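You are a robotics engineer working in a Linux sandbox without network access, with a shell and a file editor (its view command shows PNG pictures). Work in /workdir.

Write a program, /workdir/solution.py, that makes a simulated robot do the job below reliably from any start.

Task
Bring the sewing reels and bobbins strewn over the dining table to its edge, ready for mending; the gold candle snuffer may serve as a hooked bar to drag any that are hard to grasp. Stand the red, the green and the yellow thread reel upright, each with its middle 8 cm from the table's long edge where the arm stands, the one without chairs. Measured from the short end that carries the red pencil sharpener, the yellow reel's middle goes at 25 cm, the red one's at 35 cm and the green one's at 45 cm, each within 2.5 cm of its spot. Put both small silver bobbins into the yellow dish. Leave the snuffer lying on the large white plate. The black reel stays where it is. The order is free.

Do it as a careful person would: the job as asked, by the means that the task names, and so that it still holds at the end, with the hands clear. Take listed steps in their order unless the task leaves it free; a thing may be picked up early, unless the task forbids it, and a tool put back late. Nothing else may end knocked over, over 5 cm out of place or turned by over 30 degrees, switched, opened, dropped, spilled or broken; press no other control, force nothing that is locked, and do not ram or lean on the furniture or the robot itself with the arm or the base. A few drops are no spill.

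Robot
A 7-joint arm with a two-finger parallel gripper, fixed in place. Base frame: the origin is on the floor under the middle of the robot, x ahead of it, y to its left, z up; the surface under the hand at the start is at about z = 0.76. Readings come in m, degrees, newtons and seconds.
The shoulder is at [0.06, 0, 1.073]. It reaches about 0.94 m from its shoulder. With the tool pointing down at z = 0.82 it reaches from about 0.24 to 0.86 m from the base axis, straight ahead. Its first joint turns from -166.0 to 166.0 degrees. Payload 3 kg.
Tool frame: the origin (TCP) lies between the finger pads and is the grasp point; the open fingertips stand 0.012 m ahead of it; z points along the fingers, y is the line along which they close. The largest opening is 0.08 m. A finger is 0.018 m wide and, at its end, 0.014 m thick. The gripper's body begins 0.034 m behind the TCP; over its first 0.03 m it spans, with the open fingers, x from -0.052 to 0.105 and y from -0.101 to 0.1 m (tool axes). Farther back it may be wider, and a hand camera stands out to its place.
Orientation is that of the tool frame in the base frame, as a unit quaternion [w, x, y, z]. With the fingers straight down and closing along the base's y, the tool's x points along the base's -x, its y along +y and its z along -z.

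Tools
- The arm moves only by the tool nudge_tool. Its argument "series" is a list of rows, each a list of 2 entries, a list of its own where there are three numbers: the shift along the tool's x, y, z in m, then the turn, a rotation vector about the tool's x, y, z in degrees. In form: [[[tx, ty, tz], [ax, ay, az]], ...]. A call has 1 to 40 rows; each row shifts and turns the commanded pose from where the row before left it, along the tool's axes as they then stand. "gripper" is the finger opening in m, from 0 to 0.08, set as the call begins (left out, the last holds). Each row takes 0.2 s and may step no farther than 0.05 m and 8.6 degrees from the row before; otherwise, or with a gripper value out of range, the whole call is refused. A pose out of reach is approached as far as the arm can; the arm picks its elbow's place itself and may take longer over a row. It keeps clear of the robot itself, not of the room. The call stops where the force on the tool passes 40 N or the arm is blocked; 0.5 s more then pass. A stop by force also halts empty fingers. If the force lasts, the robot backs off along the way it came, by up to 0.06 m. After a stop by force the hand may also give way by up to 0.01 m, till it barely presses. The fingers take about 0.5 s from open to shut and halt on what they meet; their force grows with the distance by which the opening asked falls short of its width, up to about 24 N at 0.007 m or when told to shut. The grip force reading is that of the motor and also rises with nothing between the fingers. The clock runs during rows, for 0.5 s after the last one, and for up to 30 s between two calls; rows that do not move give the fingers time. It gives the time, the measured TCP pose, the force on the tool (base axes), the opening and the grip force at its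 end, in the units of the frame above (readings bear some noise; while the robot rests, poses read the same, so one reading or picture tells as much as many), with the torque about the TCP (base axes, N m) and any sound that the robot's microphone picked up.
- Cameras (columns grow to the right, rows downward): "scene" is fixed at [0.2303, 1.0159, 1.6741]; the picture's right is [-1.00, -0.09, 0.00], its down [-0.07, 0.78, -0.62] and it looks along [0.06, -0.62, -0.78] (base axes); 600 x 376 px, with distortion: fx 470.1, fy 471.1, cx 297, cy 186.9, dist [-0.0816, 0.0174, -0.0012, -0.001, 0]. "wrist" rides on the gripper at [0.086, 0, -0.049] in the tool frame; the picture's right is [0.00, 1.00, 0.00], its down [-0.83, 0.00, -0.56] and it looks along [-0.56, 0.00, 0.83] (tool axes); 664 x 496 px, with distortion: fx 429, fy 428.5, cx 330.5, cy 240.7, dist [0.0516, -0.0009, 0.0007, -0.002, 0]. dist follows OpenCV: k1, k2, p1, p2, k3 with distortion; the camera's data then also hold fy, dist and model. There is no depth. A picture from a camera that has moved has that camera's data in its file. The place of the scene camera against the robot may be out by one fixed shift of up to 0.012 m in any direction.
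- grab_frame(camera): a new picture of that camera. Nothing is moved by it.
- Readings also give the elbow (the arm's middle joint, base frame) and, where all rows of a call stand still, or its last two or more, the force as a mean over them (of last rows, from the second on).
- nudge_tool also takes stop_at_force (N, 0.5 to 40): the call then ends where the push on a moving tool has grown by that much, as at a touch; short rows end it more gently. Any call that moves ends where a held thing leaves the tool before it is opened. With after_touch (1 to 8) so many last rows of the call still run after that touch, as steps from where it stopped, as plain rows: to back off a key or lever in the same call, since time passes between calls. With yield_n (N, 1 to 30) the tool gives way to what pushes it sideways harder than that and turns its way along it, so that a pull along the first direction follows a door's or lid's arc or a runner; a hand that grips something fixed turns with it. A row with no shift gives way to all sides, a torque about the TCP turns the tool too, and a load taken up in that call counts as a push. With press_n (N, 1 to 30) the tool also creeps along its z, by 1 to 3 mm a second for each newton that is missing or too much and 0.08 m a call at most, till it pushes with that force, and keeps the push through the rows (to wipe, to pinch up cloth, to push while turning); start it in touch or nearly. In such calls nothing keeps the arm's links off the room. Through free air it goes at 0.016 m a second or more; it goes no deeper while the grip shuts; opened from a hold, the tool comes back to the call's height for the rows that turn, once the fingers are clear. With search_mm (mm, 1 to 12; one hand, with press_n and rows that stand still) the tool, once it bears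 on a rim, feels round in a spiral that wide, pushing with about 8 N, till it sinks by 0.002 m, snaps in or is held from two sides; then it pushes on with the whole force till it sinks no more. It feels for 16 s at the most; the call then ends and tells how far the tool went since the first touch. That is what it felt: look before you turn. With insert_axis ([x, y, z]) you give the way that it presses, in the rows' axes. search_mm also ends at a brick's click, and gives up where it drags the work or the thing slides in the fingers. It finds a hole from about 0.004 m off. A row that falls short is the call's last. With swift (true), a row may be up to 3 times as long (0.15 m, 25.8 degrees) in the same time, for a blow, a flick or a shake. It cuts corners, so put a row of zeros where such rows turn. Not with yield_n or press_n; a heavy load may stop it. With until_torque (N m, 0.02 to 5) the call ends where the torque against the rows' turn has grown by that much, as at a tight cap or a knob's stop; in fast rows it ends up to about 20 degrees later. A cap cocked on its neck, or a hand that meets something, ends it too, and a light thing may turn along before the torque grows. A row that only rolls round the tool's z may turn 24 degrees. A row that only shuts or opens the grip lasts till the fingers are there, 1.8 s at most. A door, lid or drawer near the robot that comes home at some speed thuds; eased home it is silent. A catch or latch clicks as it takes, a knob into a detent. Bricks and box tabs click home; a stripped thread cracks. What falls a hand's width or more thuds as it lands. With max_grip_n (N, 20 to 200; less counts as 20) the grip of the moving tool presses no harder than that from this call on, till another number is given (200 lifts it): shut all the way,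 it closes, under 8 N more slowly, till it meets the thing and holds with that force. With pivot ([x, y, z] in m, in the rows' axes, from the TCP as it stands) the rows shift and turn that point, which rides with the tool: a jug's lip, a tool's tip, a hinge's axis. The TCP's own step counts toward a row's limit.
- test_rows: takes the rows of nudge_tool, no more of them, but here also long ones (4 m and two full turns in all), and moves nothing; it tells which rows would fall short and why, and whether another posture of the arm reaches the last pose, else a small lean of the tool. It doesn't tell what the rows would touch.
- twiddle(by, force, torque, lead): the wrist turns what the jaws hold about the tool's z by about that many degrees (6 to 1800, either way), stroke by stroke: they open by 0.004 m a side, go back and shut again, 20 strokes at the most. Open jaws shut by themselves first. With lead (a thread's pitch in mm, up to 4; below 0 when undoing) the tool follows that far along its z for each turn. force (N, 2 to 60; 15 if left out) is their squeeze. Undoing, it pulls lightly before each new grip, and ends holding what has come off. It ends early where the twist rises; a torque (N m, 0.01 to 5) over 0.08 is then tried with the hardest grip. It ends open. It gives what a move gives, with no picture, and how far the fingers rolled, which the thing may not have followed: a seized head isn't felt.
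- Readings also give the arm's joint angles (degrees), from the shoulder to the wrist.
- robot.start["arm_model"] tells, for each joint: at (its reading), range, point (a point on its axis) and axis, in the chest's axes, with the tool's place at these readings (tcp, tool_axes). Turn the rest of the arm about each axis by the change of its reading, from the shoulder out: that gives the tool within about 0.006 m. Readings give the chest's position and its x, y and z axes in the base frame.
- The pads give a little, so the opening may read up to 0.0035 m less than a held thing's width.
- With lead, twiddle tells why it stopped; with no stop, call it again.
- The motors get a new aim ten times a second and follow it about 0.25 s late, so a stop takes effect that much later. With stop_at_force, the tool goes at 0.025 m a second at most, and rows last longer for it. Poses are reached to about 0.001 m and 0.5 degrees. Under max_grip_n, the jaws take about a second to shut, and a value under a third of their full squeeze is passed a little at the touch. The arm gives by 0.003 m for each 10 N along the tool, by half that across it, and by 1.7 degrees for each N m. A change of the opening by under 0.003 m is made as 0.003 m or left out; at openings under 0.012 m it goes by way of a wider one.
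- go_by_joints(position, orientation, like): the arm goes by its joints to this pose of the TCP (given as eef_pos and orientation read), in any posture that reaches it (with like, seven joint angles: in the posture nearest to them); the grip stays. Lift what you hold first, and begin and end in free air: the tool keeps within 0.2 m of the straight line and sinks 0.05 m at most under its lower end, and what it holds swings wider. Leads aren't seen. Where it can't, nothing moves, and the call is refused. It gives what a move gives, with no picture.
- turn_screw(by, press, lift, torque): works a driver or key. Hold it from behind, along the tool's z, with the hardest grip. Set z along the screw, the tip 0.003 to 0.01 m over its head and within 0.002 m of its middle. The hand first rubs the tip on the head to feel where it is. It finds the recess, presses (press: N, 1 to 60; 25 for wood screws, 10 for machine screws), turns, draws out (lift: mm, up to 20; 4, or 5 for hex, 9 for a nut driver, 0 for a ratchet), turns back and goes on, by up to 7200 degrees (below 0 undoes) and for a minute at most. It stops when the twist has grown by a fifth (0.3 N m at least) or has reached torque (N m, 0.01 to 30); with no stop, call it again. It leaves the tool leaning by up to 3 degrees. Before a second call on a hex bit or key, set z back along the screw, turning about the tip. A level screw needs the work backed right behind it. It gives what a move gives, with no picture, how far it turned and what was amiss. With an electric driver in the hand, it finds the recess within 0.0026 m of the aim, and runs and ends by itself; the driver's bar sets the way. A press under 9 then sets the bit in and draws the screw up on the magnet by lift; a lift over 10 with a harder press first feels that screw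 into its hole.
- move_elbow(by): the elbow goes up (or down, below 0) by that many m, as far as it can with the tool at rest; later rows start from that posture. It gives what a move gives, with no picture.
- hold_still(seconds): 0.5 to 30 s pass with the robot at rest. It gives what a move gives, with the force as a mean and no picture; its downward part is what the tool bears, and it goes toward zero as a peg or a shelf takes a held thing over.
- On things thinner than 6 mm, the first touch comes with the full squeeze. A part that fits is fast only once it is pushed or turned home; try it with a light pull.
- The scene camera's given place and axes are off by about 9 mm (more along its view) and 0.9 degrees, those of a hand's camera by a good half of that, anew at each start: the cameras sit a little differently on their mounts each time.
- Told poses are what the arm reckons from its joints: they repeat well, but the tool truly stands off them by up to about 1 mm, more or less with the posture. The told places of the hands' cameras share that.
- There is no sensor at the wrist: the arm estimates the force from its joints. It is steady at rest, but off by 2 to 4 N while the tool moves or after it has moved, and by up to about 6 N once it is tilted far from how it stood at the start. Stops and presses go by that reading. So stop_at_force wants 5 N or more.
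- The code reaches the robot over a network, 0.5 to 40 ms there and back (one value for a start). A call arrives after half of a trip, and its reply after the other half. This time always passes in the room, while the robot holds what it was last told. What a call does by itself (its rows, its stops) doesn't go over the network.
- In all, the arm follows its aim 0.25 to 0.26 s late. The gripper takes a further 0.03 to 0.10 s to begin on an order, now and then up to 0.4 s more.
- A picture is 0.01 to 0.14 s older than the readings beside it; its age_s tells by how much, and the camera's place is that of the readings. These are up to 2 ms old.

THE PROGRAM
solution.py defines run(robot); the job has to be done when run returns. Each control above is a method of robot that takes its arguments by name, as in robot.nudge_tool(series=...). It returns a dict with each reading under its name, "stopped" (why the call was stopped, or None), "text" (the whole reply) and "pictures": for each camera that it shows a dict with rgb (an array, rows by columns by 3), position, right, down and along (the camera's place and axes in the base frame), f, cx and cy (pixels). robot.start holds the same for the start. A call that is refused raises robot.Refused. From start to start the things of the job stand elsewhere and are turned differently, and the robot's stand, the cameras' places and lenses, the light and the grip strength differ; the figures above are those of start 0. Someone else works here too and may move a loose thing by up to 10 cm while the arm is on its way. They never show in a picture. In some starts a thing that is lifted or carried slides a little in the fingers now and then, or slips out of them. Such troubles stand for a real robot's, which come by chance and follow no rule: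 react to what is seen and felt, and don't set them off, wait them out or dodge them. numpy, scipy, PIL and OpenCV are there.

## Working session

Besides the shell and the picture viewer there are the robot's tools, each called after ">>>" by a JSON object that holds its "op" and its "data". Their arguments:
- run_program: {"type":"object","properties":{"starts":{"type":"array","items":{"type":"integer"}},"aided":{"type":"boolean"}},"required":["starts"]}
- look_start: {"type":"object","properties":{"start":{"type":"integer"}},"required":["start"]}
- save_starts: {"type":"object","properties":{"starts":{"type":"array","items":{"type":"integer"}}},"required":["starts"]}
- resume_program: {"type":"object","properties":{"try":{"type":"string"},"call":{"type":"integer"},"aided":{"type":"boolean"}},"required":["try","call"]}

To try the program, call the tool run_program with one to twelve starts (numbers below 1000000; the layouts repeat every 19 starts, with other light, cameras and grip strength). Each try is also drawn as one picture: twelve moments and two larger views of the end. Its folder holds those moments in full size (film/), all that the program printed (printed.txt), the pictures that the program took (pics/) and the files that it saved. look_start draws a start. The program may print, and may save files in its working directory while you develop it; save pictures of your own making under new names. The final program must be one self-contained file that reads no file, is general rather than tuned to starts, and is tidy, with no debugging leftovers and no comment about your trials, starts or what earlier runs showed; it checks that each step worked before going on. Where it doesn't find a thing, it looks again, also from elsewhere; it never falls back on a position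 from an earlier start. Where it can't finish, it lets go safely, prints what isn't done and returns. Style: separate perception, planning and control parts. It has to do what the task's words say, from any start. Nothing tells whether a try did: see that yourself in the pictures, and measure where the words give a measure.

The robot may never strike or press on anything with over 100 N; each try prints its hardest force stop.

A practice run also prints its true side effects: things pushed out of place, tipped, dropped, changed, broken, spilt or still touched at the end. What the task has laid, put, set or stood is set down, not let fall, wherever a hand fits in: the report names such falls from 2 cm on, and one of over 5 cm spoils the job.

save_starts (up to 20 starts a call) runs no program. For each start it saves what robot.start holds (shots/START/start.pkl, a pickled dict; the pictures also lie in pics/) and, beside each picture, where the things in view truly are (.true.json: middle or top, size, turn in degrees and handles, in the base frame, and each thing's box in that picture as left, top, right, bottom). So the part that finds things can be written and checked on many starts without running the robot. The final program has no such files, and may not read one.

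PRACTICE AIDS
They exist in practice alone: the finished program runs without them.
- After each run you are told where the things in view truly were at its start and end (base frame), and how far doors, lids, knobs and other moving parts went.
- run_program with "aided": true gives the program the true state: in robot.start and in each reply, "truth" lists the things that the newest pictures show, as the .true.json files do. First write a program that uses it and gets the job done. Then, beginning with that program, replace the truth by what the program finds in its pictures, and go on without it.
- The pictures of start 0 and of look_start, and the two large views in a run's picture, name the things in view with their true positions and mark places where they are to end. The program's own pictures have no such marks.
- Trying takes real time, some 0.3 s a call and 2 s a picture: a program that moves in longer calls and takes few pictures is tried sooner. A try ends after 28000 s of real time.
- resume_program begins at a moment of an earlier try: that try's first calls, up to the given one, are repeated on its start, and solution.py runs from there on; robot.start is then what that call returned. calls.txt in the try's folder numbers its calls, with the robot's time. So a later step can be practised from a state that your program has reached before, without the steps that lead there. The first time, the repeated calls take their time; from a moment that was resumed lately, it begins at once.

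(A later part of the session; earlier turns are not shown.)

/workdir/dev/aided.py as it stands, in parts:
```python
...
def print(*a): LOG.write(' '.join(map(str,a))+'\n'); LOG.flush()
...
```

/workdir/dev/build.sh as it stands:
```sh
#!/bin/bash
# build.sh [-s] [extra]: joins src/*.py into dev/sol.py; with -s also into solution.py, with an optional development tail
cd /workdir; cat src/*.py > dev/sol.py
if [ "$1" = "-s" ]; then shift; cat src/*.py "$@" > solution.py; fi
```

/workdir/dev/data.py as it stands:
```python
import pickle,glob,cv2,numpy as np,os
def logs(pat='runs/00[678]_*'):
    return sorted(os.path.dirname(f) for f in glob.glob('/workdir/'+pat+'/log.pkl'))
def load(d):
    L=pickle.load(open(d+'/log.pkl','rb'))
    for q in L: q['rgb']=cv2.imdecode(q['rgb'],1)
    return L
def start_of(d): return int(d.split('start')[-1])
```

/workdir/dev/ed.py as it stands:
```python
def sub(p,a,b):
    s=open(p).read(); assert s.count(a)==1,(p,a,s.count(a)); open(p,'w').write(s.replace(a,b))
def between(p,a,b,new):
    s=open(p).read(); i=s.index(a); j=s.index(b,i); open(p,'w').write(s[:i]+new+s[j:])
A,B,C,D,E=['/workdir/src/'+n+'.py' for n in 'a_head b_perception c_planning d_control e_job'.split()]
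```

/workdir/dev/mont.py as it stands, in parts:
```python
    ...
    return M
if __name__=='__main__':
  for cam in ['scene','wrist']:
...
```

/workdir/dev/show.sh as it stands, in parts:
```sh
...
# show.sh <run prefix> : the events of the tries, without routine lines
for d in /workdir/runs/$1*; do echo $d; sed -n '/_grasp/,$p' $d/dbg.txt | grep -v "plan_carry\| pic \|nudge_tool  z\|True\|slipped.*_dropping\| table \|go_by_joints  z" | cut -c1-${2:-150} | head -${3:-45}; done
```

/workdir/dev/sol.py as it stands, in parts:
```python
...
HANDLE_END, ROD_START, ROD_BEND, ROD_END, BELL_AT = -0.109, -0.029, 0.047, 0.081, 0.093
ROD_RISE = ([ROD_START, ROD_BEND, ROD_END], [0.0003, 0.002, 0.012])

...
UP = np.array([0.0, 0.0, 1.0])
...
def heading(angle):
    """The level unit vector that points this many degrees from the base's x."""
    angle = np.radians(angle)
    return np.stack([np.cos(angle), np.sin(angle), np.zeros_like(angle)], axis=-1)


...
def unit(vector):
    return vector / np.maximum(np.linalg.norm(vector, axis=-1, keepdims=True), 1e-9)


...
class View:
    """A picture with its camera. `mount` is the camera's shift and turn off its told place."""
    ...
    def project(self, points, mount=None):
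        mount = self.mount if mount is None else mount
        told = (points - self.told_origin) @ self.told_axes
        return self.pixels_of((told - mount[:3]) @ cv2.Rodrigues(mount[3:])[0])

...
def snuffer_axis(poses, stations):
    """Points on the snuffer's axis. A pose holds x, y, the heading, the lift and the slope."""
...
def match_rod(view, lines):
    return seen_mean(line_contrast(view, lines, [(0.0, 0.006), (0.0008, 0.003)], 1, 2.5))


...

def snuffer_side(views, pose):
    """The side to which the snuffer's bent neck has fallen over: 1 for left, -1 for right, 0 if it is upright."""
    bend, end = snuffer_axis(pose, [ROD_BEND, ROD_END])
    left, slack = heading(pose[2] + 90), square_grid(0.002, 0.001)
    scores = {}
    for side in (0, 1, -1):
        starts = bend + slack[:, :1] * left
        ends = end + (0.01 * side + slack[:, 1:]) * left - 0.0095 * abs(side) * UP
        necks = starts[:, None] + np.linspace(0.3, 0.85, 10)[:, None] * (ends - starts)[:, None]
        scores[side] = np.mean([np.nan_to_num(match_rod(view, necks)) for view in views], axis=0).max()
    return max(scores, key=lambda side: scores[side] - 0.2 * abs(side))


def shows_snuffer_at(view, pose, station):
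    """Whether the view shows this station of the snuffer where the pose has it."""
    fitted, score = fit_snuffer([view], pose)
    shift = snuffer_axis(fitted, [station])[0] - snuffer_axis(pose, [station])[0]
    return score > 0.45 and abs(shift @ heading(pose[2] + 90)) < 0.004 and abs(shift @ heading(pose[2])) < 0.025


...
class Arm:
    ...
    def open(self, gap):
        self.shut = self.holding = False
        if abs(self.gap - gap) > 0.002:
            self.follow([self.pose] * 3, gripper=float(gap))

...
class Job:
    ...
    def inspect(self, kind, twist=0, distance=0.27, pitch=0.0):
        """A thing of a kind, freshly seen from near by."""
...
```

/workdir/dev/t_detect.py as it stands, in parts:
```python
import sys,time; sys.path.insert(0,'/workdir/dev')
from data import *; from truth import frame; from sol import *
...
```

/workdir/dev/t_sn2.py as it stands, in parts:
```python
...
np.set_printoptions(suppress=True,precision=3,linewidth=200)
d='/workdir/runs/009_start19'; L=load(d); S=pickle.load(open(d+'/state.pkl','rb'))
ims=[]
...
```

>>> {"op": "run_program", "data": {"starts": [2,9,12,16], "aided": true}}

```text
start 2: the program ran to its end; ended at 268 s after 174 calls; force stops 0; side effects: none; picture: runs/016_start2/film.png
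truly, at the start (base frame, m): reel of thread middle [0.477, -0.032, 0.78], turned -77.0 degrees; front of the dining table top [0.532, 0.422, 0.76], turned -84.0 degrees; reel of thread middle [0.506, 0.035, 0.78], turned 10.0 degrees; reel of thread middle [0.58, 0.046, 0.78], turned 1.0 degrees; bobbin middle [0.639, 0.045, 0.766], turned -157.0 degrees; sweet dish middle [0.632, 0.138, 0.778], turned 2.0 degrees; bobbin middle [0.497, -0.326, 0.766], turned 73.0 degrees; candle snuffer middle [0.897, 0.071, 0.774], turned -163.0 degrees; side plate middle [0.543, 0.458, 0.77], turned 145.0 degrees; long lighter middle [0.818, 0.15, 0.77], turned 6.0 degrees; long lighter button middle [0.801, 0.148, 0.784], slid to -0.0 (shut 0.0, open 0.005)
truly, at the end (base frame, m): reel of thread middle [0.477, -0.032, 0.78], turned -77.0 degrees; front of the dining table top [0.532, 0.422, 0.76], turned -84.0 degrees; reel of thread middle [0.506, 0.035, 0.78], turned 10.0 degrees; reel of thread middle [0.58, 0.046, 0.78], turned 1.0 degrees; bobbin middle [0.639, 0.045, 0.766], turned -157.0 degrees; sweet dish middle [0.632, 0.138, 0.778], turned 2.0 degrees; bobbin middle [0.497, -0.326, 0.766], turned 73.0 degrees; candle snuffer middle [0.558, 0.474, 0.792], turned -130.0 degrees; side plate middle [0.543, 0.458, 0.77], turned 145.0 degrees; calculator equals key middle [0.72, 0.52, 0.776], slid to -0.0 (shut 0.0, open 0.002); calculator back key middle [0.717, 0.547, 0.776], slid to -0.0 (shut 0.0, open 0.002); calculator zero key middle [0.714, 0.575, 0.776], slid to -0.0 (shut 0.0, open 0.002); tv remote one key middle [0.74, 0.432, 0.778], slid to -0.0 (shut 0.0, open 0.002); tv remote two key middle [0.739, 0.419, 0.778], slid to -0.0 (shut 0.0, open 0.002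); tv remote three key middle [0.739, 0.406, 0.778], slid to -0.0 (shut 0.0, open 0.002); calculator clear key middle [0.711, 0.603, 0.776], slid to -0.0 (shut 0.0, open 0.002)
truly, parts that move: long lighter button slides from 0 (shut) to 5 (open) mm: -0 at the start, -0 to -0 on the way, -0 at the end; tv remote channel down key slides from 0 (shut) to 2 (open) mm: -0 at the start, -0 to -0 on the way, -0 at the end; tv remote three key slides from 0 (shut) to 2 (open) mm: -0 at the start, -0 to -0 on the way, -0 at the end; tv remote two key slides from 0 (shut) to 2 (open) mm: -0 at the start, -0 to -0 on the way, -0 at the end; tv remote one key slides from 0 (shut) to 2 (open) mm: -0 at the start, -0 to -0 on the way, -0 at the end; calculator equals key slides from 0 (shut) to 2 (open) mm: -0 at the start, -0 to -0 on the way, -0 at the end; calculator back key slides from 0 (shut) to 2 (open) mm: -0 at the start, -0 to -0 on the way, -0 at the end; calculator zero key slides from 0 (shut) to 2 (open) mm: -0 at the start, -0 to -0 on the way, -0 at the end
Done: the reels stand on their spots, the bobbins are in the dish, the snuffer is on the plate.

start 9: the program ran to its end; ended at 196 s after 127 calls; force stops 0; side effects: snuffer tipped; picture: runs/016_start9/film.png
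truly, at the start (base frame, m): reel of thread middle [0.42, 0.256, 0.78], turned 115.0 degrees; front of the dining table top [0.019, 0.394, 0.76], turned -7.0 degrees; reel of thread middle [0.275, 0.461, 0.78], turned -167.0 degrees; reel of thread middle [0.438, 0.393, 0.78], turned -168.0 degrees; bobbin middle [0.378, 0.361, 0.766], turned 6.0 degrees; sweet dish middle [0.287, 0.301, 0.778], turned 45.0 degrees; bobbin middle [0.689, 0.321, 0.766], turned 32.0 degrees; candle snuffer middle [0.525, 0.749, 0.774], turned 7.0 degrees; side plate middle [0.032, 0.406, 0.77], turned -162.0 degrees
truly, at the end (base frame, m): reel of thread middle [0.42, 0.256, 0.78], turned 115.0 degrees; front of the dining table top [0.019, 0.394, 0.76], turned -7.0 degrees; reel of thread middle [0.275, 0.461, 0.78], turned -167.0 degrees; reel of thread middle [0.438, 0.393, 0.78], turned -168.0 degrees; bobbin middle [0.378, 0.361, 0.766], turned 6.0 degrees; sweet dish middle [0.287, 0.301, 0.778], turned 45.0 degrees; bobbin middle [0.689, 0.321, 0.766], turned 32.0 degrees; candle snuffer middle [0.031, 0.38, 0.783], turned 90.0 degrees; side plate middle [0.032, 0.406, 0.77], turned -162.0 degrees; calculator equals key middle [-0.036, 0.599, 0.776], slid to -0.0 (shut 0.0, open 0.002); tv remote one key middle [0.054, 0.6, 0.778], slid to -0.0 (shut 0.0, open 0.002); tv remote two key middle [0.066, 0.597, 0.778], slid to -0.0 (shut 0.0, open 0.002); tv remote three key middle [0.079, 0.593, 0.778], slid to -0.0 (shut 0.0, open 0.002); calculator back key middle [-0.064, 0.602, 0.776], slid to -0.0 (shut 0.0, open 0.002); calculator zero key middle [-0.092, 0.605, 0.776], slid to -0.0 (shut 0.0, open 0.002); calculator plus key middle [-0.033, 0.626, 0.776], slid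 to -0.0 (shut 0.0, open 0.002)
truly, parts that move: tv remote three key slides from 0 (shut) to 2 (open) mm: -0 at the start, -0 to -0 on the way, -0 at the end; tv remote two key slides from 0 (shut) to 2 (open) mm: -0 at the start, -0 to -0 on the way, -0 at the end; tv remote one key slides from 0 (shut) to 2 (open) mm: -0 at the start, -0 to -0 on the way, -0 at the end; calculator equals key slides from 0 (shut) to 2 (open) mm: -0 at the start, -0 to -0 on the way, -0 at the end; calculator back key slides from 0 (shut) to 2 (open) mm: -0 at the start, -0 to -0 on the way, -0 at the end; calculator zero key slides from 0 (shut) to 2 (open) mm: -0 at the start, -0 to -0 on the way, -0 at the end; calculator plus key slides from 0 (shut) to 2 (open) mm: -0 at the start, -0 to -0 on the way, -0 at the end; calculator clear key slides from 0 (shut) to 2 (open) mm: -0 at the start, -0 to -0 on the way, -0 at the end
Done: the reels stand on their spots, the bobbins are in the dish, the snuffer is on the plate.

start 12: the program ran to its end; ended at 293 s after 197 calls; force stops 0; side effects: none; picture: runs/016_start12/film.png
truly, at the start (base frame, m): reel of thread middle [0.481, 0.282, 0.78], turned -65.0 degrees; front of the dining table top [0.177, 0.612, 0.76], turned -45.0 degrees; reel of thread middle [0.446, 0.475, 0.78], turned -71.0 degrees; reel of thread middle [0.472, 0.402, 0.78], turned 157.0 degrees; bobbin middle [0.173, 0.598, 0.766], turned 53.0 degrees; sweet dish middle [0.356, 0.524, 0.778], turned 42.0 degrees; bobbin middle [0.646, 0.246, 0.766], turned -86.0 degrees; candle snuffer middle [0.597, 0.494, 0.774], turned -136.0 degrees; side plate middle [0.091, 0.754, 0.77], turned 31.0 degrees
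truly, at the end (base frame, m): reel of thread middle [0.481, 0.282, 0.78], turned -65.0 degrees; front of the dining table top [0.177, 0.612, 0.76], turned -45.0 degrees; reel of thread middle [0.441, 0.482, 0.78], turned -66.0 degrees; reel of thread middle [0.472, 0.402, 0.78], turned 157.0 degrees; bobbin middle [0.173, 0.598, 0.766], turned 53.0 degrees; sweet dish middle [0.356, 0.524, 0.778], turned 42.0 degrees; bobbin middle [0.646, 0.246, 0.766], turned -86.0 degrees; candle snuffer middle [0.115, 0.758, 0.791], turned -170.0 degrees; side plate middle [0.091, 0.754, 0.77], turned 31.0 degrees; calculator clear key middle [0.203, 0.866, 0.776], slid to -0.0 (shut 0.0, open 0.002); calculator zero key middle [0.223, 0.846, 0.776], slid to -0.0 (shut 0.0, open 0.002); calculator back key middle [0.243, 0.826, 0.776], slid to -0.0 (shut 0.0, open 0.002); calculator equals key middle [0.262, 0.806, 0.776], slid to -0.0 (shut 0.0, open 0.002); calculator one key middle [0.222, 0.884, 0.776], slid to -0.0 (shut 0.0, open 0.002); calculator two key middle [0.242, 0.865, 0.776], slid to -0.0 (shut 0.0, open 0.002); calculator three key middle [0.262, 0.845, 0.776], slid to -0.0 (shut 0.0, open 0.002)
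truly, parts that move: long lighter button slides from 0 (shut) to 5 (open) mm: -0 at the start, -0 to -0 on the way, -0 at the end; tv remote three key slides from 0 (shut) to 2 (open) mm: -0 at the start, -0 to -0 on the way, -0 at the end; tv remote two key slides from 0 (shut) to 2 (open) mm: -0 at the start, -0 to -0 on the way, -0 at the end; tv remote one key slides from 0 (shut) to 2 (open) mm: -0 at the start, -0 to -0 on the way, -0 at the end; calculator equals key slides from 0 (shut) to 2 (open) mm: -0 at the start, -0 to -0 on the way, -0 at the end; tv remote channel down key slides from 0 (shut) to 2 (open) mm: -0 at the start, -0 to -0 on the way, -0 at the end; calculator back key slides from 0 (shut) to 2 (open) mm: -0 at the start, -0 to -0 on the way, -0 at the end; calculator zero key slides from 0 (shut) to 2 (open) mm: -0 at the start, -0 to -0 on the way, -0 at the end
Done: the reels stand on their spots, the bobbins are in the dish, the snuffer is on the plate.

start 16: the program ran to its end; ended at 301 s after 208 calls; force stops 0; side effects: snuffer tipped; picture: runs/016_start16/film.png
truly, at the start (base frame, m): reel of thread middle [0.512, 0.102, 0.78], turned 93.0 degrees; front of the dining table top [0.035, 0.578, 0.76], turned -44.0 degrees; reel of thread middle [0.206, 0.299, 0.78], turned 60.0 degrees; reel of thread middle [0.252, 0.402, 0.78], turned -152.0 degrees; bobbin middle [0.335, 0.448, 0.766], turned -99.0 degrees; sweet dish middle [0.173, 0.371, 0.778], turned 37.0 degrees; bobbin middle [0.617, 0.104, 0.766], turned -68.0 degrees; candle snuffer middle [0.6, 0.667, 0.774], turned 139.0 degrees; side plate middle [0.035, 0.588, 0.77], turned 54.0 degrees; sponge middle [0.534, 0.403, 0.776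]; tin of shoe polish middle [0.62, 0.291, 0.768], turned -44.0 degrees; long lighter middle [0.43, 0.555, 0.77], turned 46.0 degrees; long lighter button middle [0.418, 0.542, 0.784], slid to -0.0 (shut 0.0, open 0.005); shoe brush middle [0.704, 0.377, 0.778], turned -34.0 degrees
truly, at the end (base frame, m): reel of thread middle [0.512, 0.102, 0.78], turned 93.0 degrees; front of the dining table top [0.035, 0.578, 0.76], turned -44.0 degrees; reel of thread middle [0.206, 0.299, 0.78], turned 60.0 degrees; reel of thread middle [0.252, 0.402, 0.78], turned -152.0 degrees; bobbin middle [0.347, 0.439, 0.766], turned -99.0 degrees; sweet dish middle [0.173, 0.371, 0.778], turned 37.0 degrees; bobbin middle [0.617, 0.104, 0.766], turned -68.0 degrees; candle snuffer middle [0.04, 0.611, 0.784], turned -90.0 degrees; side plate middle [0.035, 0.588, 0.77], turned 54.0 degrees; calculator equals key middle [0.116, 0.774, 0.776], slid to -0.0 (shut 0.0, open 0.002); tv remote two key middle [0.196, 0.71, 0.778], slid to -0.0 (shut 0.0, open 0.002); tv remote one key middle [0.188, 0.72, 0.778], slid to -0.0 (shut 0.0, open 0.002); tv remote three key middle [0.204, 0.699, 0.778], slid to -0.0 (shut 0.0, open 0.002); calculator back key middle [0.096, 0.793, 0.776], slid to -0.0 (shut 0.0, open 0.002); calculator zero key middle [0.076, 0.812, 0.776], slid to -0.0 (shut 0.0, open 0.002); tv remote channel down key middle [0.213, 0.723, 0.779], slid to -0.0 (shut 0.0, open 0.002)
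truly, parts that move: long lighter button slides from 0 (shut) to 5 (open) mm: -0 at the start, -0 to -0 on the way, -0 at the end; tv remote three key slides from 0 (shut) to 2 (open) mm: -0 at the start, -0 to -0 on the way, -0 at the end; calculator equals key slides from 0 (shut) to 2 (open) mm: -0 at the start, -0 to -0 on the way, -0 at the end; calculator back key slides from 0 (shut) to 2 (open) mm: -0 at the start, -0 to -0 on the way, -0 at the end; tv remote one key slides from 0 (shut) to 2 (open) mm: -0 at the start, -0 to -0 on the way, -0 at the end; tv remote two key slides from 0 (shut) to 2 (open) mm: -0 at the start, -0 to -0 on the way, -0 at the end; calculator zero key slides from 0 (shut) to 2 (open) mm: -0 at the start, -0 to -0 on the way, -0 at the end; calculator clear key slides from 0 (shut) to 2 (open) mm: -0 at the start, -0 to -0 on the way, -0 at the end
Done: the reels stand on their spots, the bobbins are in the dish, the snuffer is on the plate.
```

```bash
cd /workdir && for s in 9 16; do echo == $s; sed -n '/_grasp/,$p' runs/016_start$s/dbg.txt | grep -v "plan_carry\| pic \|nudge_tool  z\|True\|slipped.*_dropping\| table \|go_by_joints  z" | sed 's/TRUTH.*\(cand[^ ]* [^ ]* [^ ]*\).*/TRUTH \1/' | cut -c1-135; done; grep -o "cand[^ ]* [^ ]* [^ ]*" runs/016_start{2,12}/dbg.txt
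```

```text
== 9
  73.1    plan_snuffer_grasp Grasp(Pose([0.448 0.739 0.778] yaw187 tw124 p35 r3 st0.697) gap0.031 s-0.070) 0.2s
  85.6    plan_snuffer_rest Pose([0.015 0.306 0.799] yaw-100 tw162 p32 r3 st0.188) 0.0s
  89.2 DROP snuffer [0.378 0.67  0.838]
  91.4 TRUTH cand[0.451, 0.695, 0.782]@18/4
 108.3    triangulate_snuffer [ 0.451  0.695 18.315  0.009 -0.086] 0.1s
 108.3    snuffer_side 0 0.0s
 108.3    plan_snuffer_grasp Grasp(Pose([0.413 0.683 0.786] yaw18 tw-44 p0 r0 st0.685) gap0.031 s-0.040) 0.3s
 118.1    plan_snuffer_rest Pose([0.032 0.341 0.792] yaw90 tw-5 p-1 r0 st0.260) 0.0s
 120.8 DROP snuffer [0.34  0.618 0.832]
 123.1 TRUTH cand[0.35, 0.675, 0.772]@9/164
 137.2    triangulate_snuffer [0.35  0.674 9.087 0.009 0.074] 0.1s
 137.2    snuffer_side 0 0.0s
 137.2    plan_snuffer_grasp Grasp(Pose([0.311 0.668 0.78 ] yaw9 tw-60 p0 r0 st0.631) gap0.031 s-0.040) 0.3s
 147.7    plan_snuffer_rest Pose([0.021 0.344 0.792] yaw80 tw-16 p8 r0 st0.292) 0.0s
 150.2 DROP snuffer [0.263 0.614 0.831]
 152.2 TRUTH cand[0.308, 0.63, 0.77]@19/164
 166.3    triangulate_snuffer [ 0.309  0.629 19.996  0.007  0.012] 0.1s
 166.3    snuffer_side 0 0.0s
 166.3    plan_snuffer_grasp Grasp(Pose([0.271 0.615 0.78 ] yaw20 tw-51 p0 r0 st0.569) gap0.031 s-0.040) 0.3s
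 176.4    plan_snuffer_rest Pose([0.032 0.342 0.792] yaw90 tw-5 p4 r0 st0.278) 0.0s
 184.5       nudge_tool touch z0.7949 goal0.7818 gap 0.0148 j3 20.1
 196.4    triangulate_snuffer [ 0.032  0.382 89.649  0.019 -0.022] 0.1s
 196.4    snuffer_side 0 0.0s
 196.4 end plate[0.032 0.406]/2.5 dish[0.287 0.303]/2.5 red[0.276 0.462]/2.5 dish[-0.392  0.786]/0.8 bobbin[0.379 0.361]/2.5 green[0.43
== 16
  63.6    plan_snuffer_grasp Grasp(Pose([0.55  0.704 0.782] yaw140 tw85 p-5 r21 st0.711) gap0.019 s0.064) 0.2s
  76.2    plan_snuffer_rest Pose([-0.004  0.583  0.794] yaw-179 tw85 p-1 r21 st0.445) 0.0s
  79.3 DROP snuffer [0.474 0.64  0.845]
  81.3 TRUTH cand[0.527, 0.613, 0.779]@153/15
  97.4    triangulate_snuffer [  0.53    0.616 152.3     0.      0.   ] 0.1s
  97.4    snuffer_side 0 0.0s
  97.4    plan_snuffer_grasp Grasp(Pose([0.565 0.597 0.776] yaw332 tw-77 p0 r-3 st0.689) gap0.031 s-0.040) 0.3s
 107.7    plan_snuffer_rest Pose([0.098 0.597 0.793] yaw10 tw-76 p-3 r-3 st0.502) 0.0s
 110.8 DROP snuffer [0.463 0.532 0.839]
 112.8 TRUTH cand[0.421, 0.537, 0.784]@157/162
 128.7    triangulate_snuffer [  0.421   0.535 157.607   0.023   0.16 ] 0.1s
 128.7    snuffer_side 1 0.0s
 128.7    plan_snuffer_roll None 0.0s
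 128.7    plan_snuffer_grasp Grasp(Pose([0.458 0.52  0.79 ] yaw338 tw-75 p0 r0 st0.572) gap0.031 s-0.040) 0.3s
 139.0    plan_parking Pose([0.406 0.419 0.786] yaw50 tw0 p0 r0 st0.462) 0.2s
 161.2    triangulate_snuffer [   0.382    0.391 -129.209    0.005    0.024] 0.1s
 161.2    snuffer_side 0 0.0s
 161.2    plan_snuffer_grasp Grasp(Pose([0.407 0.422 0.778] yaw51 tw0 p0 r0 st0.466) gap0.031 s-0.040) 0.3s
 171.9    plan_snuffer_rest Pose([0.035 0.651 0.792] yaw90 tw-2 p-5 r0 st0.552) 0.0s
 174.6 DROP snuffer [0.345 0.46  0.843]
 176.6 TRUTH cand[0.31, 0.434, 0.77]@-123/101
 189.7    triangulate_snuffer [  0.306   0.437 237.1     0.      0.   ] 0.1s
 189.7    snuffer_side 1 0.0s
 189.7    plan_snuffer_roll None 0.0s
 189.7    plan_snuffer_grasp Grasp(Pose([0.295 0.42  0.774] yaw417 tw-4 p0 r0 st0.404) gap0.019 s0.020) 0.3s
 199.9    plan_parking Pose([0.343 0.354 0.774] yaw51 tw0 p0 r0 st0.377) 0.2s
 215.8    triangulate_snuffer [  0.306   0.434 237.2     0.      0.   ] 0.1s
 215.8    snuffer_side 1 0.0s
 215.8    plan_snuffer_roll None 0.0s
 215.8    plan_snuffer_grasp Grasp(Pose([0.295 0.417 0.774] yaw417 tw-3 p0 r0 st0.401) gap0.019 s0.020) 0.3s
 226.1    plan_parking Pose([0.344 0.312 0.774] yaw48 tw0 p0 r0 st0.346) 0.2s
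 232.1       nudge_tool touch z0.7738 goal0.7700 gap 0.0024 j3 -2.0
 247.1    triangulate_snuffer [  0.358   0.328 227.7     0.      0.   ] 0.1s
 247.1    snuffer_side 1 0.0s
 247.1    plan_snuffer_roll Pose([0.419 0.387 0.787] yaw408 tw1 p0 r0 st0.446) Pose([0.403 0.402 0.787] yaw408 tw-2 p0 r0 st0.447) 0.0s
 254.8       nudge_tool touch z0.7893 goal0.7835 gap 0.0 j3 0.0
 269.5    triangulate_snuffer [  0.351   0.331 226.1     0.      0.   ] 0.1s
 269.5    snuffer_side 1 0.0s
 269.5    plan_snuffer_grasp Grasp(Pose([0.379 0.36  0.774] yaw406 tw-2 p0 r0 st0.403) gap0.031 s-0.040) 0.3s
 279.6    plan_snuffer_rest Pose([0.034 0.651 0.792] yaw90 tw-2 p-3 r0 st0.556) 0.0s
 289.1       nudge_tool touch z0.7903 goal0.7818 gap 0.0144 j3 13.7
 300.7    triangulate_snuffer [  0.036   0.61  -88.74    0.015  -0.078] 0.1s
 300.7    snuffer_side 1 0.0s
 300.7 end dish[0.175 0.369]/2.5 bobbin[0.346 0.438]/2.5 red[0.205 0.299]/2.5 green[0.251 0.401]/2.5 plate[0.034 0.586]/2.5 bobbin[0.61
runs/016_start2/dbg.txt:cand[0.879, 0.14, 0.774]@-161/0
runs/016_start2/dbg.txt:cand[0.777, 0.189, 0.774]@-163/0
runs/016_start2/dbg.txt:cand[0.747, 0.229, 0.774]@-159/0
runs/016_start12/dbg.txt:cand[0.484, 0.533, 0.77]@-102/101
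runs/016_start12/dbg.txt:cand[0.259, 0.599, 0.774]@-147/0
```

```bash
cd /workdir && grep -n "press_n" -B3 -A1 runs/016_start16/calls.txt runs/016_start12/calls.txt | cut -c1-200; awk '$1>195 && $1<216' runs/016_start16/dbg.txt | cut -c1-220;  awk '$1>245 && $1<270' runs/016_start16/dbg.txt | cut -c1-120; grep "pic.*snuffer" runs/016_start9/dbg.txt | cut -c1-30 | tr '\n' ';'
```

```text
 196.1 pic 41 take green[0.251 0.401]/2.5(0.82) snuffer[0.302 0.431]@238/2.5(0.97)
 196.1    shows_snuffer_at True 0.0s
 198.6       nudge_tool  z0.7738 goal0.7740 gap 0.0192 j3 0.4
 199.9       nudge_tool  z0.7739 goal0.7740 gap 0.0024 j3 0.4
 199.9    plan_parking Pose([0.343 0.354 0.774] yaw51 tw0 p0 r0 st0.377) 0.2s
 199.9    plan_carry path5 z0.830 mid[0.319 0.387 0.83 ] 0.0s
 201.4 TROUBLE it slipped out of the fingers [0.2954, 0.4203, 0.8297] [59.8, 15.6, 0.9, 140.8, -0.6, 23.6, 4.2] 0.0 ['_dropping', 'carry', 'move_straight', 'follow', '_c', 'call']
 206.3 pic 42 pursue dish[0.172 0.37 ]/2.5(0.99) bobbin[0.346 0.438]/2.5(0.94) green[0.251 0.401]/2.5(0.87) snuffer[0.306 0.434]@237/0.7(0.74)
 208.9 pic 43 inspect plate[0.035 0.586]/2.5(0.99)
 211.8 pic 44 inspect dish[0.175 0.37 ]/2.5(0.99) bobbin[0.346 0.437]/2.5(0.95) green[0.251 0.401]/2.5(0.83) snuffer[0.305 0.434]@237/1.6(0.83)
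 215.8 pic 45 inspect bobbin[0.346 0.438]/2.5(0.95) green[0.251 0.401]/2.5(0.89) snuffer[0.308 0.437]@236/2.4(0.79)
 215.8    triangulate_snuffer [  0.306   0.434 237.2     0.      0.   ] 0.1s
 215.8    snuffer_side 1 0.0s
 215.8    plan_snuffer_roll None 0.0s
 215.8    plan_snuffer_grasp Grasp(Pose([0.295 0.417 0.774] yaw417 tw-3 p0 r0 st0.401) gap0.019 s0.020) 0.3s
 247.1 pic 51 inspect bobbin[0.346 0.438]/2.5(0.94) green[0.251 0.401]/2.5(0.87) snuffer[0.359 0.328]@227/2.5(0.84)
 247.1    triangulate_snuffer [  0.358   0.328 227.7     0.      0.   ] 0.1s
 247.1    snuffer_side 1 0.0s
 247.1    plan_snuffer_roll Pose([0.419 0.387 0.787] yaw408 tw1 p0 r0 st0.446) Pose([0.403 0.402 0.787] yaw408 tw-2 p0 r
 251.9       nudge_tool  z0.9077 goal0.9075 gap 0.0 j3 -0.8
 254.8       nudge_tool touch z0.7893 goal0.7835 gap 0.0 j3 0.0
 264.0 pic 52 inspect plate[0.034 0.586]/2.5(0.99)
 266.4 pic 53 inspect dish[0.175 0.369]/2.5(0.99) bobbin[0.346 0.438]/2.5(0.94) red[0.205 0.299]/2.5(0.88) green[0.252 0
 269.5 pic 54 inspect bobbin[0.346 0.438]/2.5(0.95) green[0.251 0.401]/2.5(0.87) snuffer[0.351 0.331]@226/2.5(0.84)
 269.5    triangulate_snuffer [  0.351   0.331 226.1     0.      0.   ] 0.1s
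 269.5    snuffer_side 1 0.0s
 269.5    plan_snuffer_grasp Grasp(Pose([0.379 0.36  0.774] yaw406 tw-2 p0 r0 st0.403) gap0.031 s-0.040) 0.3s
  36.4 pic 4 do snuffer[0.53  ;  36.4 pic 6 do snuffer[0.525 ;  69.9 pic 15 inspect snuffer[;  73.1 pic 16 inspect snuffer[;  98.0 pic 19 pursue snuffer[0; 105.2 pic 21 inspect snuffer[; 108.3 pic 22 inspect snuffer[; 112.7 pic 23 hover snuffer[0.; 127.1 pic 25 pursue snuffer[0; 133.7 pic 27 inspect snuffer[; 137.2 pic 28 inspect snuffer[; 142.0 pic 29 hover snuffer[0.; 156.6 pic 31 pursue red[0.276; 162.7 pic 33 inspect snuffer[; 166.3 pic 34 inspect snuffer[; 170.9 pic 35 hover snuffer[0.; 190.8 pic 38 inspect plate[0.; 193.3 pic 39 inspect plate[0.; 196.4 pic 40 inspect plate[0.;
```

```bash
cd /workdir && cat > dev/crop_snuf.py <<'EOF'
import sys; sys.path.insert(0,'/workdir/dev')
from data import *; from sol import *
def crops(items, out='/tmp/c.png', cols=2):
    tiles=[]; C={}
    for d,i,pose in items:
        d='/workdir/runs/'+d
        if d not in C: C[d]=(load(d),pickle.load(open(d+'/state.pkl','rb')))
        L,st=C[d]; V=View(L[i],st['mount'],L[i]['gap']); a,b=V.project(snuffer_axis(pose,[-.125,.125]))
        n=(b-a)[::-1]*[-1,1]; M=cv2.getAffineTransform(np.float32([a,b,a+n]),np.float32([[0,70],[600,70],[0,670]]))
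        t=cv2.warpAffine(L[i]['rgb'],M,(600,140),flags=cv2.INTER_CUBIC); cv2.putText(t,d[-7:]+' '+str(i),(5,16),0,.5,(255,255,255),1); tiles.append(t)
    while len(tiles)%cols: tiles.append(tiles[0]*0)
    cv2.imwrite(out,np.vstack([np.hstack(tiles[k:k+cols]) for k in range(0,len(tiles),cols)])[...,::-1])
if __name__=='__main__':
    crops([('016_start9',i,p) for ii,p in [((21,22),[.451,.695,18.3,.009,-.086]),((27,28),[.35,.674,9,.009,.074]),((33,34),[.309,.629,20,.007,.012]),((39,40),[.032,.382,89.6,.019,-.022])] for i in ii]
      +[('016_start16',i,p) for ii,p in [((50,51),[.358,.328,227.7,0,0]),((53,54),[.351,.331,226.1,0,0])] for i in ii])
EOF
python3 dev/crop_snuf.py; sed -n '168,182p' runs/016_start16/calls.txt | cut -c1-150; grep -A12 "plan_snuffer_roll" runs/016_start12/dbg.txt | grep -v " pic " | cut -c1-130 | head -30
```

```text
168 247.1 s go_by_joints
169 247.1 s grab_frame
170 249.4 s go_by_joints
171 250.3 s nudge_tool
172 251.9 s nudge_tool
173 253.2 s nudge_tool
174 254.8 s nudge_tool
175 258.4 s nudge_tool
176 259.5 s nudge_tool
177 260.6 s nudge_tool
178 262.1 s nudge_tool
179 264.0 s go_by_joints
180 264.0 s grab_frame
181 266.4 s go_by_joints
182 266.4 s grab_frame
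 102.0    plan_snuffer_roll None 0.0s
 102.0    plan_snuffer_grasp Grasp(Pose([0.505 0.603 0.774] yaw437 tw24 p0 r0 st0.667) gap0.031 s-0.070) 0.2s
 107.5    shows_snuffer_at True 0.0s
 109.4    shows_snuffer_at True 0.0s
 112.0       nudge_tool  z0.7735 goal0.7740 gap 0.0313 j3 2.1
 113.3       nudge_tool  z0.7737 goal0.7740 gap 0.0146 j3 2.1
 113.3    plan_parking Pose([0.356 0.638 0.774] yaw35 tw-30 p0 r0 st0.622) 0.2s
 113.3    plan_carry path8 z0.842 mid[0.42  0.623 0.842] 0.0s
 120.1       nudge_tool touch z0.7739 goal0.7700 gap 0.0146 j3 -4.0
--
 135.6    plan_snuffer_roll Pose([0.365 0.651 0.787] yaw394 tw-31 p0 r0 st0.636) Pose([0.378 0.633 0.787] yaw394 tw-29 p0 r0 st0.6
 141.0       nudge_tool  z0.9076 goal0.9075 gap 0.0 j3 -0.9
 144.1       nudge_tool touch z0.7892 goal0.7835 gap 0.0 j3 -0.3
 159.2    triangulate_snuffer [  0.31    0.582 219.7     0.      0.   ] 0.1s
 159.2    snuffer_side 0 0.0s
 159.2    plan_snuffer_grasp Grasp(Pose([0.352 0.618 0.774] yaw400 tw-25 p0 r0 st0.602) gap0.031 s-0.055) 0.3s
 164.5    shows_snuffer_at True 0.0s
 166.2    shows_snuffer_at True 0.0s
```

View /tmp/c.png

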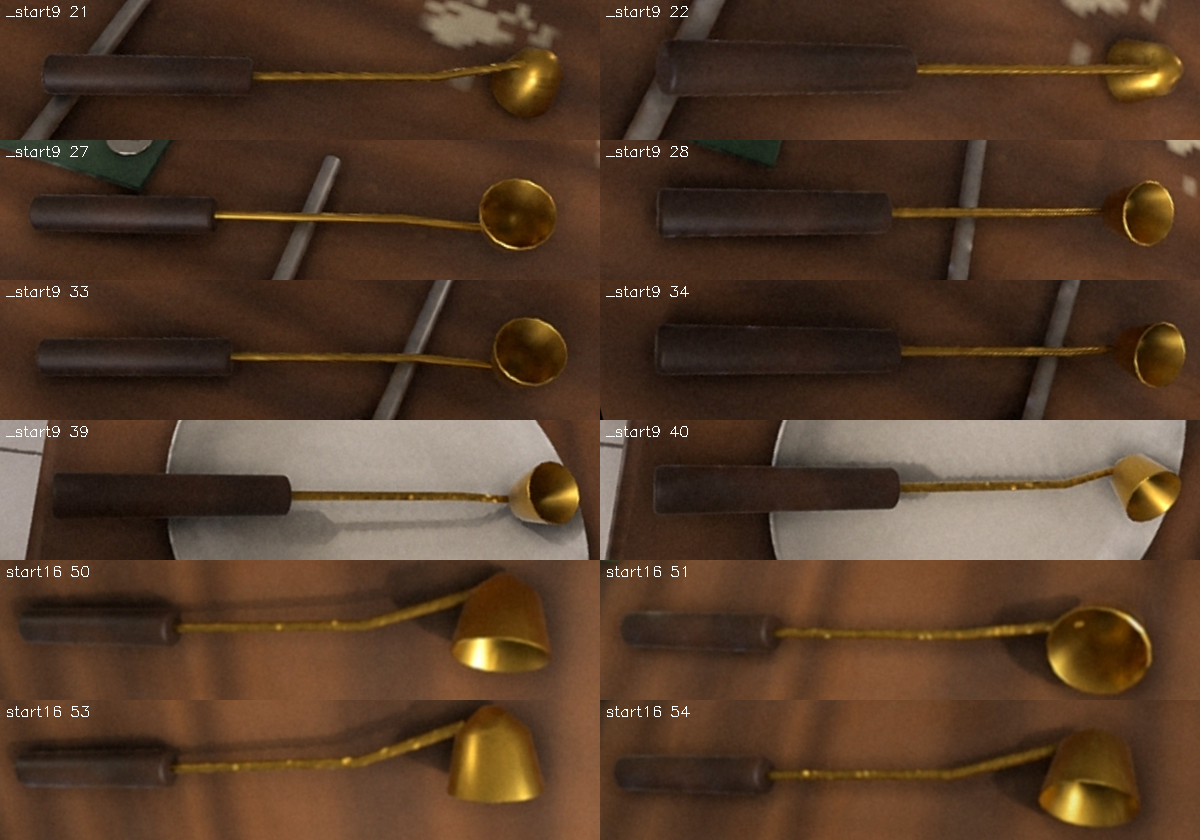

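```bash
cd /workdir && cat > /tmp/e.py <<'EOF'
import sys; sys.path.insert(0,'dev')
from ed import *
between(B,"def snuffer_side","def shows_snuffer_at",'''def snuffer_roll(views, pose):
    """The angle by which the snuffer has rolled over to its left, told by its bent neck; 0 if it is upright."""
    bend, ahead = snuffer_axis(pose, [ROD_BEND])[0], heading(pose[2]) + pose[4] * UP
    rolls = np.arange(-180.0, 180.0, 10.0)
    necks = (ROD_END - ROD_BEND) * ahead + NECK_RISE * heading(rolls) @ [UP, heading(pose[2] + 90), ahead]
    lines = bend + np.linspace(0.1, 0.85, 12)[:, None] * necks[:, None]
    scores = np.zeros(len(rolls))
    for view in views:
        shifts = np.linspace(-0.004, 0.004, 21)[:, None] * unit(np.cross(ahead, view.origin - bend))
        scores += np.max([np.nan_to_num(match_rod(view, lines + shift)) for shift in shifts], axis=0) / len(views)
    SC[:] = [scores]
    return rolls[np.argmax(scores)] if scores.max() > scores[np.abs(rolls) < 25].max() + 0.05 else 0.0


SC = []
''')
sub(A,'''ROD_RISE = ([ROD_START, ROD_BEND, ROD_END], [0.0003, 0.002, 0.012])''','''NECK_RISE = 0.01
ROD_RISE = ([ROD_START, ROD_BEND, ROD_END], [0.0003, 0.002, 0.002 + NECK_RISE])''')
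EOF
python3 /tmp/e.py; dev/build.sh
cat > dev/t_roll.py <<'EOF'
import sys,re; sys.path.insert(0,'/workdir/dev')
from data import *; import sol; from sol import *
for d in logs(sys.argv[1]):
    L=load(d); st=pickle.load(open(d+'/state.pkl','rb')); pics=[]
    for line in open(d+'/dbg.txt'):
        m=re.search(r'pic (\d+) inspect.*snuffer',line)
        if m: pics.append(int(m[1]))
        m=re.search(r'triangulate_snuffer \[(.*)\]',line)
        if m:
            p=np.array(m[1].split(),float); V=[View(L[i],st['mount'],L[i]['gap']) for i in pics[-2:]]
            r=snuffer_roll(V,p); s=sol.SC[0]; R=np.arange(-180,180,10)
            b=snuffer_axis(p,[.06])[0]; th=[round(math.degrees(math.atan2((v.origin-b)@heading(p[2]+90),(v.origin-b)[2]))) for v in V]
            print(d[-11:],pics[-2:],'th',th,'lift %.0f'%(1000*p[3]),'roll',r,'best',R[s.argmax()],'%.2f'%s.max(),'up %.2f'%s[abs(R)<25].max(),'down %.2f'%s[abs(R)>75].max())
EOF
python3 dev/t_roll.py 'runs/01[026]_*'
```

```text
010_start20 [43, 44] th [24, -18] lift 0 roll 0.0 best 0 0.92 up 0.92 down 0.56
010_start20 [49, 50] th [25, -21] lift 17 roll 0.0 best 0 0.90 up 0.90 down 0.51
010_start20 [56, 57] th [25, -21] lift 17 roll 0.0 best 0 0.90 up 0.90 down 0.50
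010_start21 [40, 41] th [14, -26] lift 0 roll 0.0 best 0 0.92 up 0.92 down 0.59
010_start21 [46, 47] th [19, -26] lift 17 roll 0.0 best 0 0.88 up 0.88 down 0.49
010_start21 [53, 54] th [19, -26] lift 18 roll 0.0 best 0 0.88 up 0.88 down 0.49
010_start22 [43, 44] th [-20, 22] lift 0 roll 0.0 best -180 0.71 up 0.68 down 0.71
010_start22 [49, 50] th [-21, 26] lift 18 roll 0.0 best 0 0.69 up 0.69 down 0.49
010_start22 [56, 57] th [-21, 26] lift 18 roll 0.0 best 0 0.67 up 0.67 down 0.51
010_start23 [40, 41] th [19, -22] lift 0 roll 0.0 best 0 0.93 up 0.93 down 0.56
010_start23 [45, 46] th [20, -22] lift 0 roll 0.0 best 0 0.93 up 0.93 down 0.56
010_start23 [51, 52] th [21, -20] lift 0 roll -90.0 best -90 0.93 up 0.69 down 0.93
010_start23 [57, 58] th [21, -24] lift 16 roll -100.0 best -100 0.91 up 0.55 down 0.91
010_start23 [64, 65] th [21, -23] lift 16 roll -90.0 best -90 0.92 up 0.56 down 0.92
010_start24 [40, 41] th [-17, 24] lift 0 roll 0.0 best -170 0.68 up 0.64 down 0.68
010_start24 [46, 47] th [-21, 26] lift 19 roll 0.0 best 0 0.62 up 0.62 down 0.49
010_start24 [53, 54] th [-21, 25] lift 17 roll 0.0 best 0 0.68 up 0.68 down 0.47
010_start25 [43, 44] th [24, -17] lift 0 roll 0.0 best 0 0.91 up 0.91 down 0.55
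010_start25 [49, 50] th [26, -18] lift 17 roll 0.0 best 0 0.91 up 0.91 down 0.52
010_start25 [56, 57] th [26, -18] lift 17 roll 0.0 best 0 0.90 up 0.90 down 0.51
010_start26 [40, 41] th [11, -27] lift 0 roll 0.0 best 0 0.91 up 0.91 down 0.64
010_start26 [46, 47] th [11, -30] lift 17 roll 0.0 best 0 0.83 up 0.83 down 0.47
010_start26 [53, 54] th [10, -30] lift 17 roll 0.0 best 0 0.83 up 0.83 down 0.47
010_start27 [40, 41] th [23, -20] lift 0 roll 0.0 best 0 0.91 up 0.91 down 0.57
010_start27 [46, 47] th [23, -23] lift 17 roll 0.0 best 0 0.81 up 0.81 down 0.46
010_start27 [53, 54] th [23, -23] lift 17 roll 0.0 best 0 0.80 up 0.80 down 0.46
016_start12 [14, 15] th [21, -22] lift 0 roll 0.0 best 0 0.94 up 0.94 down 0.54
016_start12 [20, 21] th [6, -30] lift 0 roll -90.0 best -90 0.93 up 0.60 down 0.93
016_start12 [26, 27] th [32, -1] lift 0 roll -100.0 best -100 0.93 up 0.85 down 0.93
016_start12 [29, 30] th [27, -5] lift 0 roll 0.0 best 0 0.96 up 0.96 down 0.77
016_start12 [35, 36] th [31, -5] lift 0 roll 0.0 best 0 0.96 up 0.96 down 0.73
016_start12 [41, 42] th [33, 2] lift 0 roll 0.0 best 0 0.94 up 0.94 down 0.79
016_start12 [47, 48] th [33, 3] lift 0 roll 0.0 best 0 0.95 up 0.95 down 0.80
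016_start12 [53, 54] th [33, 3] lift 0 roll 0.0 best 0 0.95 up 0.95 down 0.81
016_start12 [59, 60] th [31, 23] lift 16 roll -130.0 best -130 0.92 up 0.87 down 0.92
016_start16 [14, 15] th [32, 33] lift 0 roll 0.0 best -120 0.77 up 0.75 down 0.77
016_start16 [20, 21] th [31, 26] lift 0 roll 0.0 best -140 0.86 up 0.85 down 0.86
016_start16 [26, 27] th [32, 26] lift 23 roll 70.0 best 70 0.74 up 0.49 down 0.72
016_start16 [32, 33] th [22, -22] lift 5 roll 170.0 best 170 0.90 up 0.66 down 0.90
016_start16 [38, 39] th [22, -19] lift 0 roll 90.0 best 90 0.90 up 0.66 down 0.90
016_start16 [44, 45] th [22, -19] lift 0 roll 130.0 best 130 0.91 up 0.74 down 0.91
016_start16 [50, 51] th [21, -21] lift 0 roll 140.0 best 140 0.91 up 0.69 down 0.91
016_start16 [53, 54] th [24, -20] lift 0 roll 100.0 best 100 0.92 up 0.64 down 0.92
016_start16 [59, 60] th [22, -22] lift 15 roll 90.0 best 90 0.89 up 0.57 down 0.89
/016_start2 [14, 15] th [14, -26] lift 0 roll 0.0 best 0 0.92 up 0.92 down 0.59
/016_start2 [19, 20] th [12, -27] lift 0 roll 0.0 best 0 0.89 up 0.89 down 0.55
/016_start2 [25, 26] th [15, -24] lift 0 roll 0.0 best 0 0.92 up 0.92 down 0.57
/016_start2 [36, 37] th [32, -21] lift 0 roll 0.0 best 0 0.93 up 0.93 down 0.55
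/016_start2 [41, 42] th [19, -21] lift 0 roll 0.0 best 0 0.92 up 0.92 down 0.57
/016_start2 [49, 50] th [32, -22] lift 0 roll 0.0 best 0 0.92 up 0.92 down 0.53
/016_start2 [56, 57] th [18, -26] lift 17 roll 0.0 best 10 0.91 up 0.91 down 0.51
/016_start9 [15, 16] th [-39, -18] lift 0 roll 0.0 best 130 0.78 up 0.73 down 0.78
/016_start9 [21, 22] th [-32, -3] lift 9 roll 0.0 best 140 0.67 up 0.64 down 0.67
/016_start9 [27, 28] th [-34, -14] lift 9 roll 160.0 best 160 0.87 up 0.72 down 0.87
/016_start9 [33, 34] th [-34, -8] lift 7 roll 160.0 best 160 0.85 up 0.75 down 0.85
/016_start9 [39, 40] th [-24, 22] lift 19 roll 160.0 best 160 0.87 up 0.40 down 0.87
```

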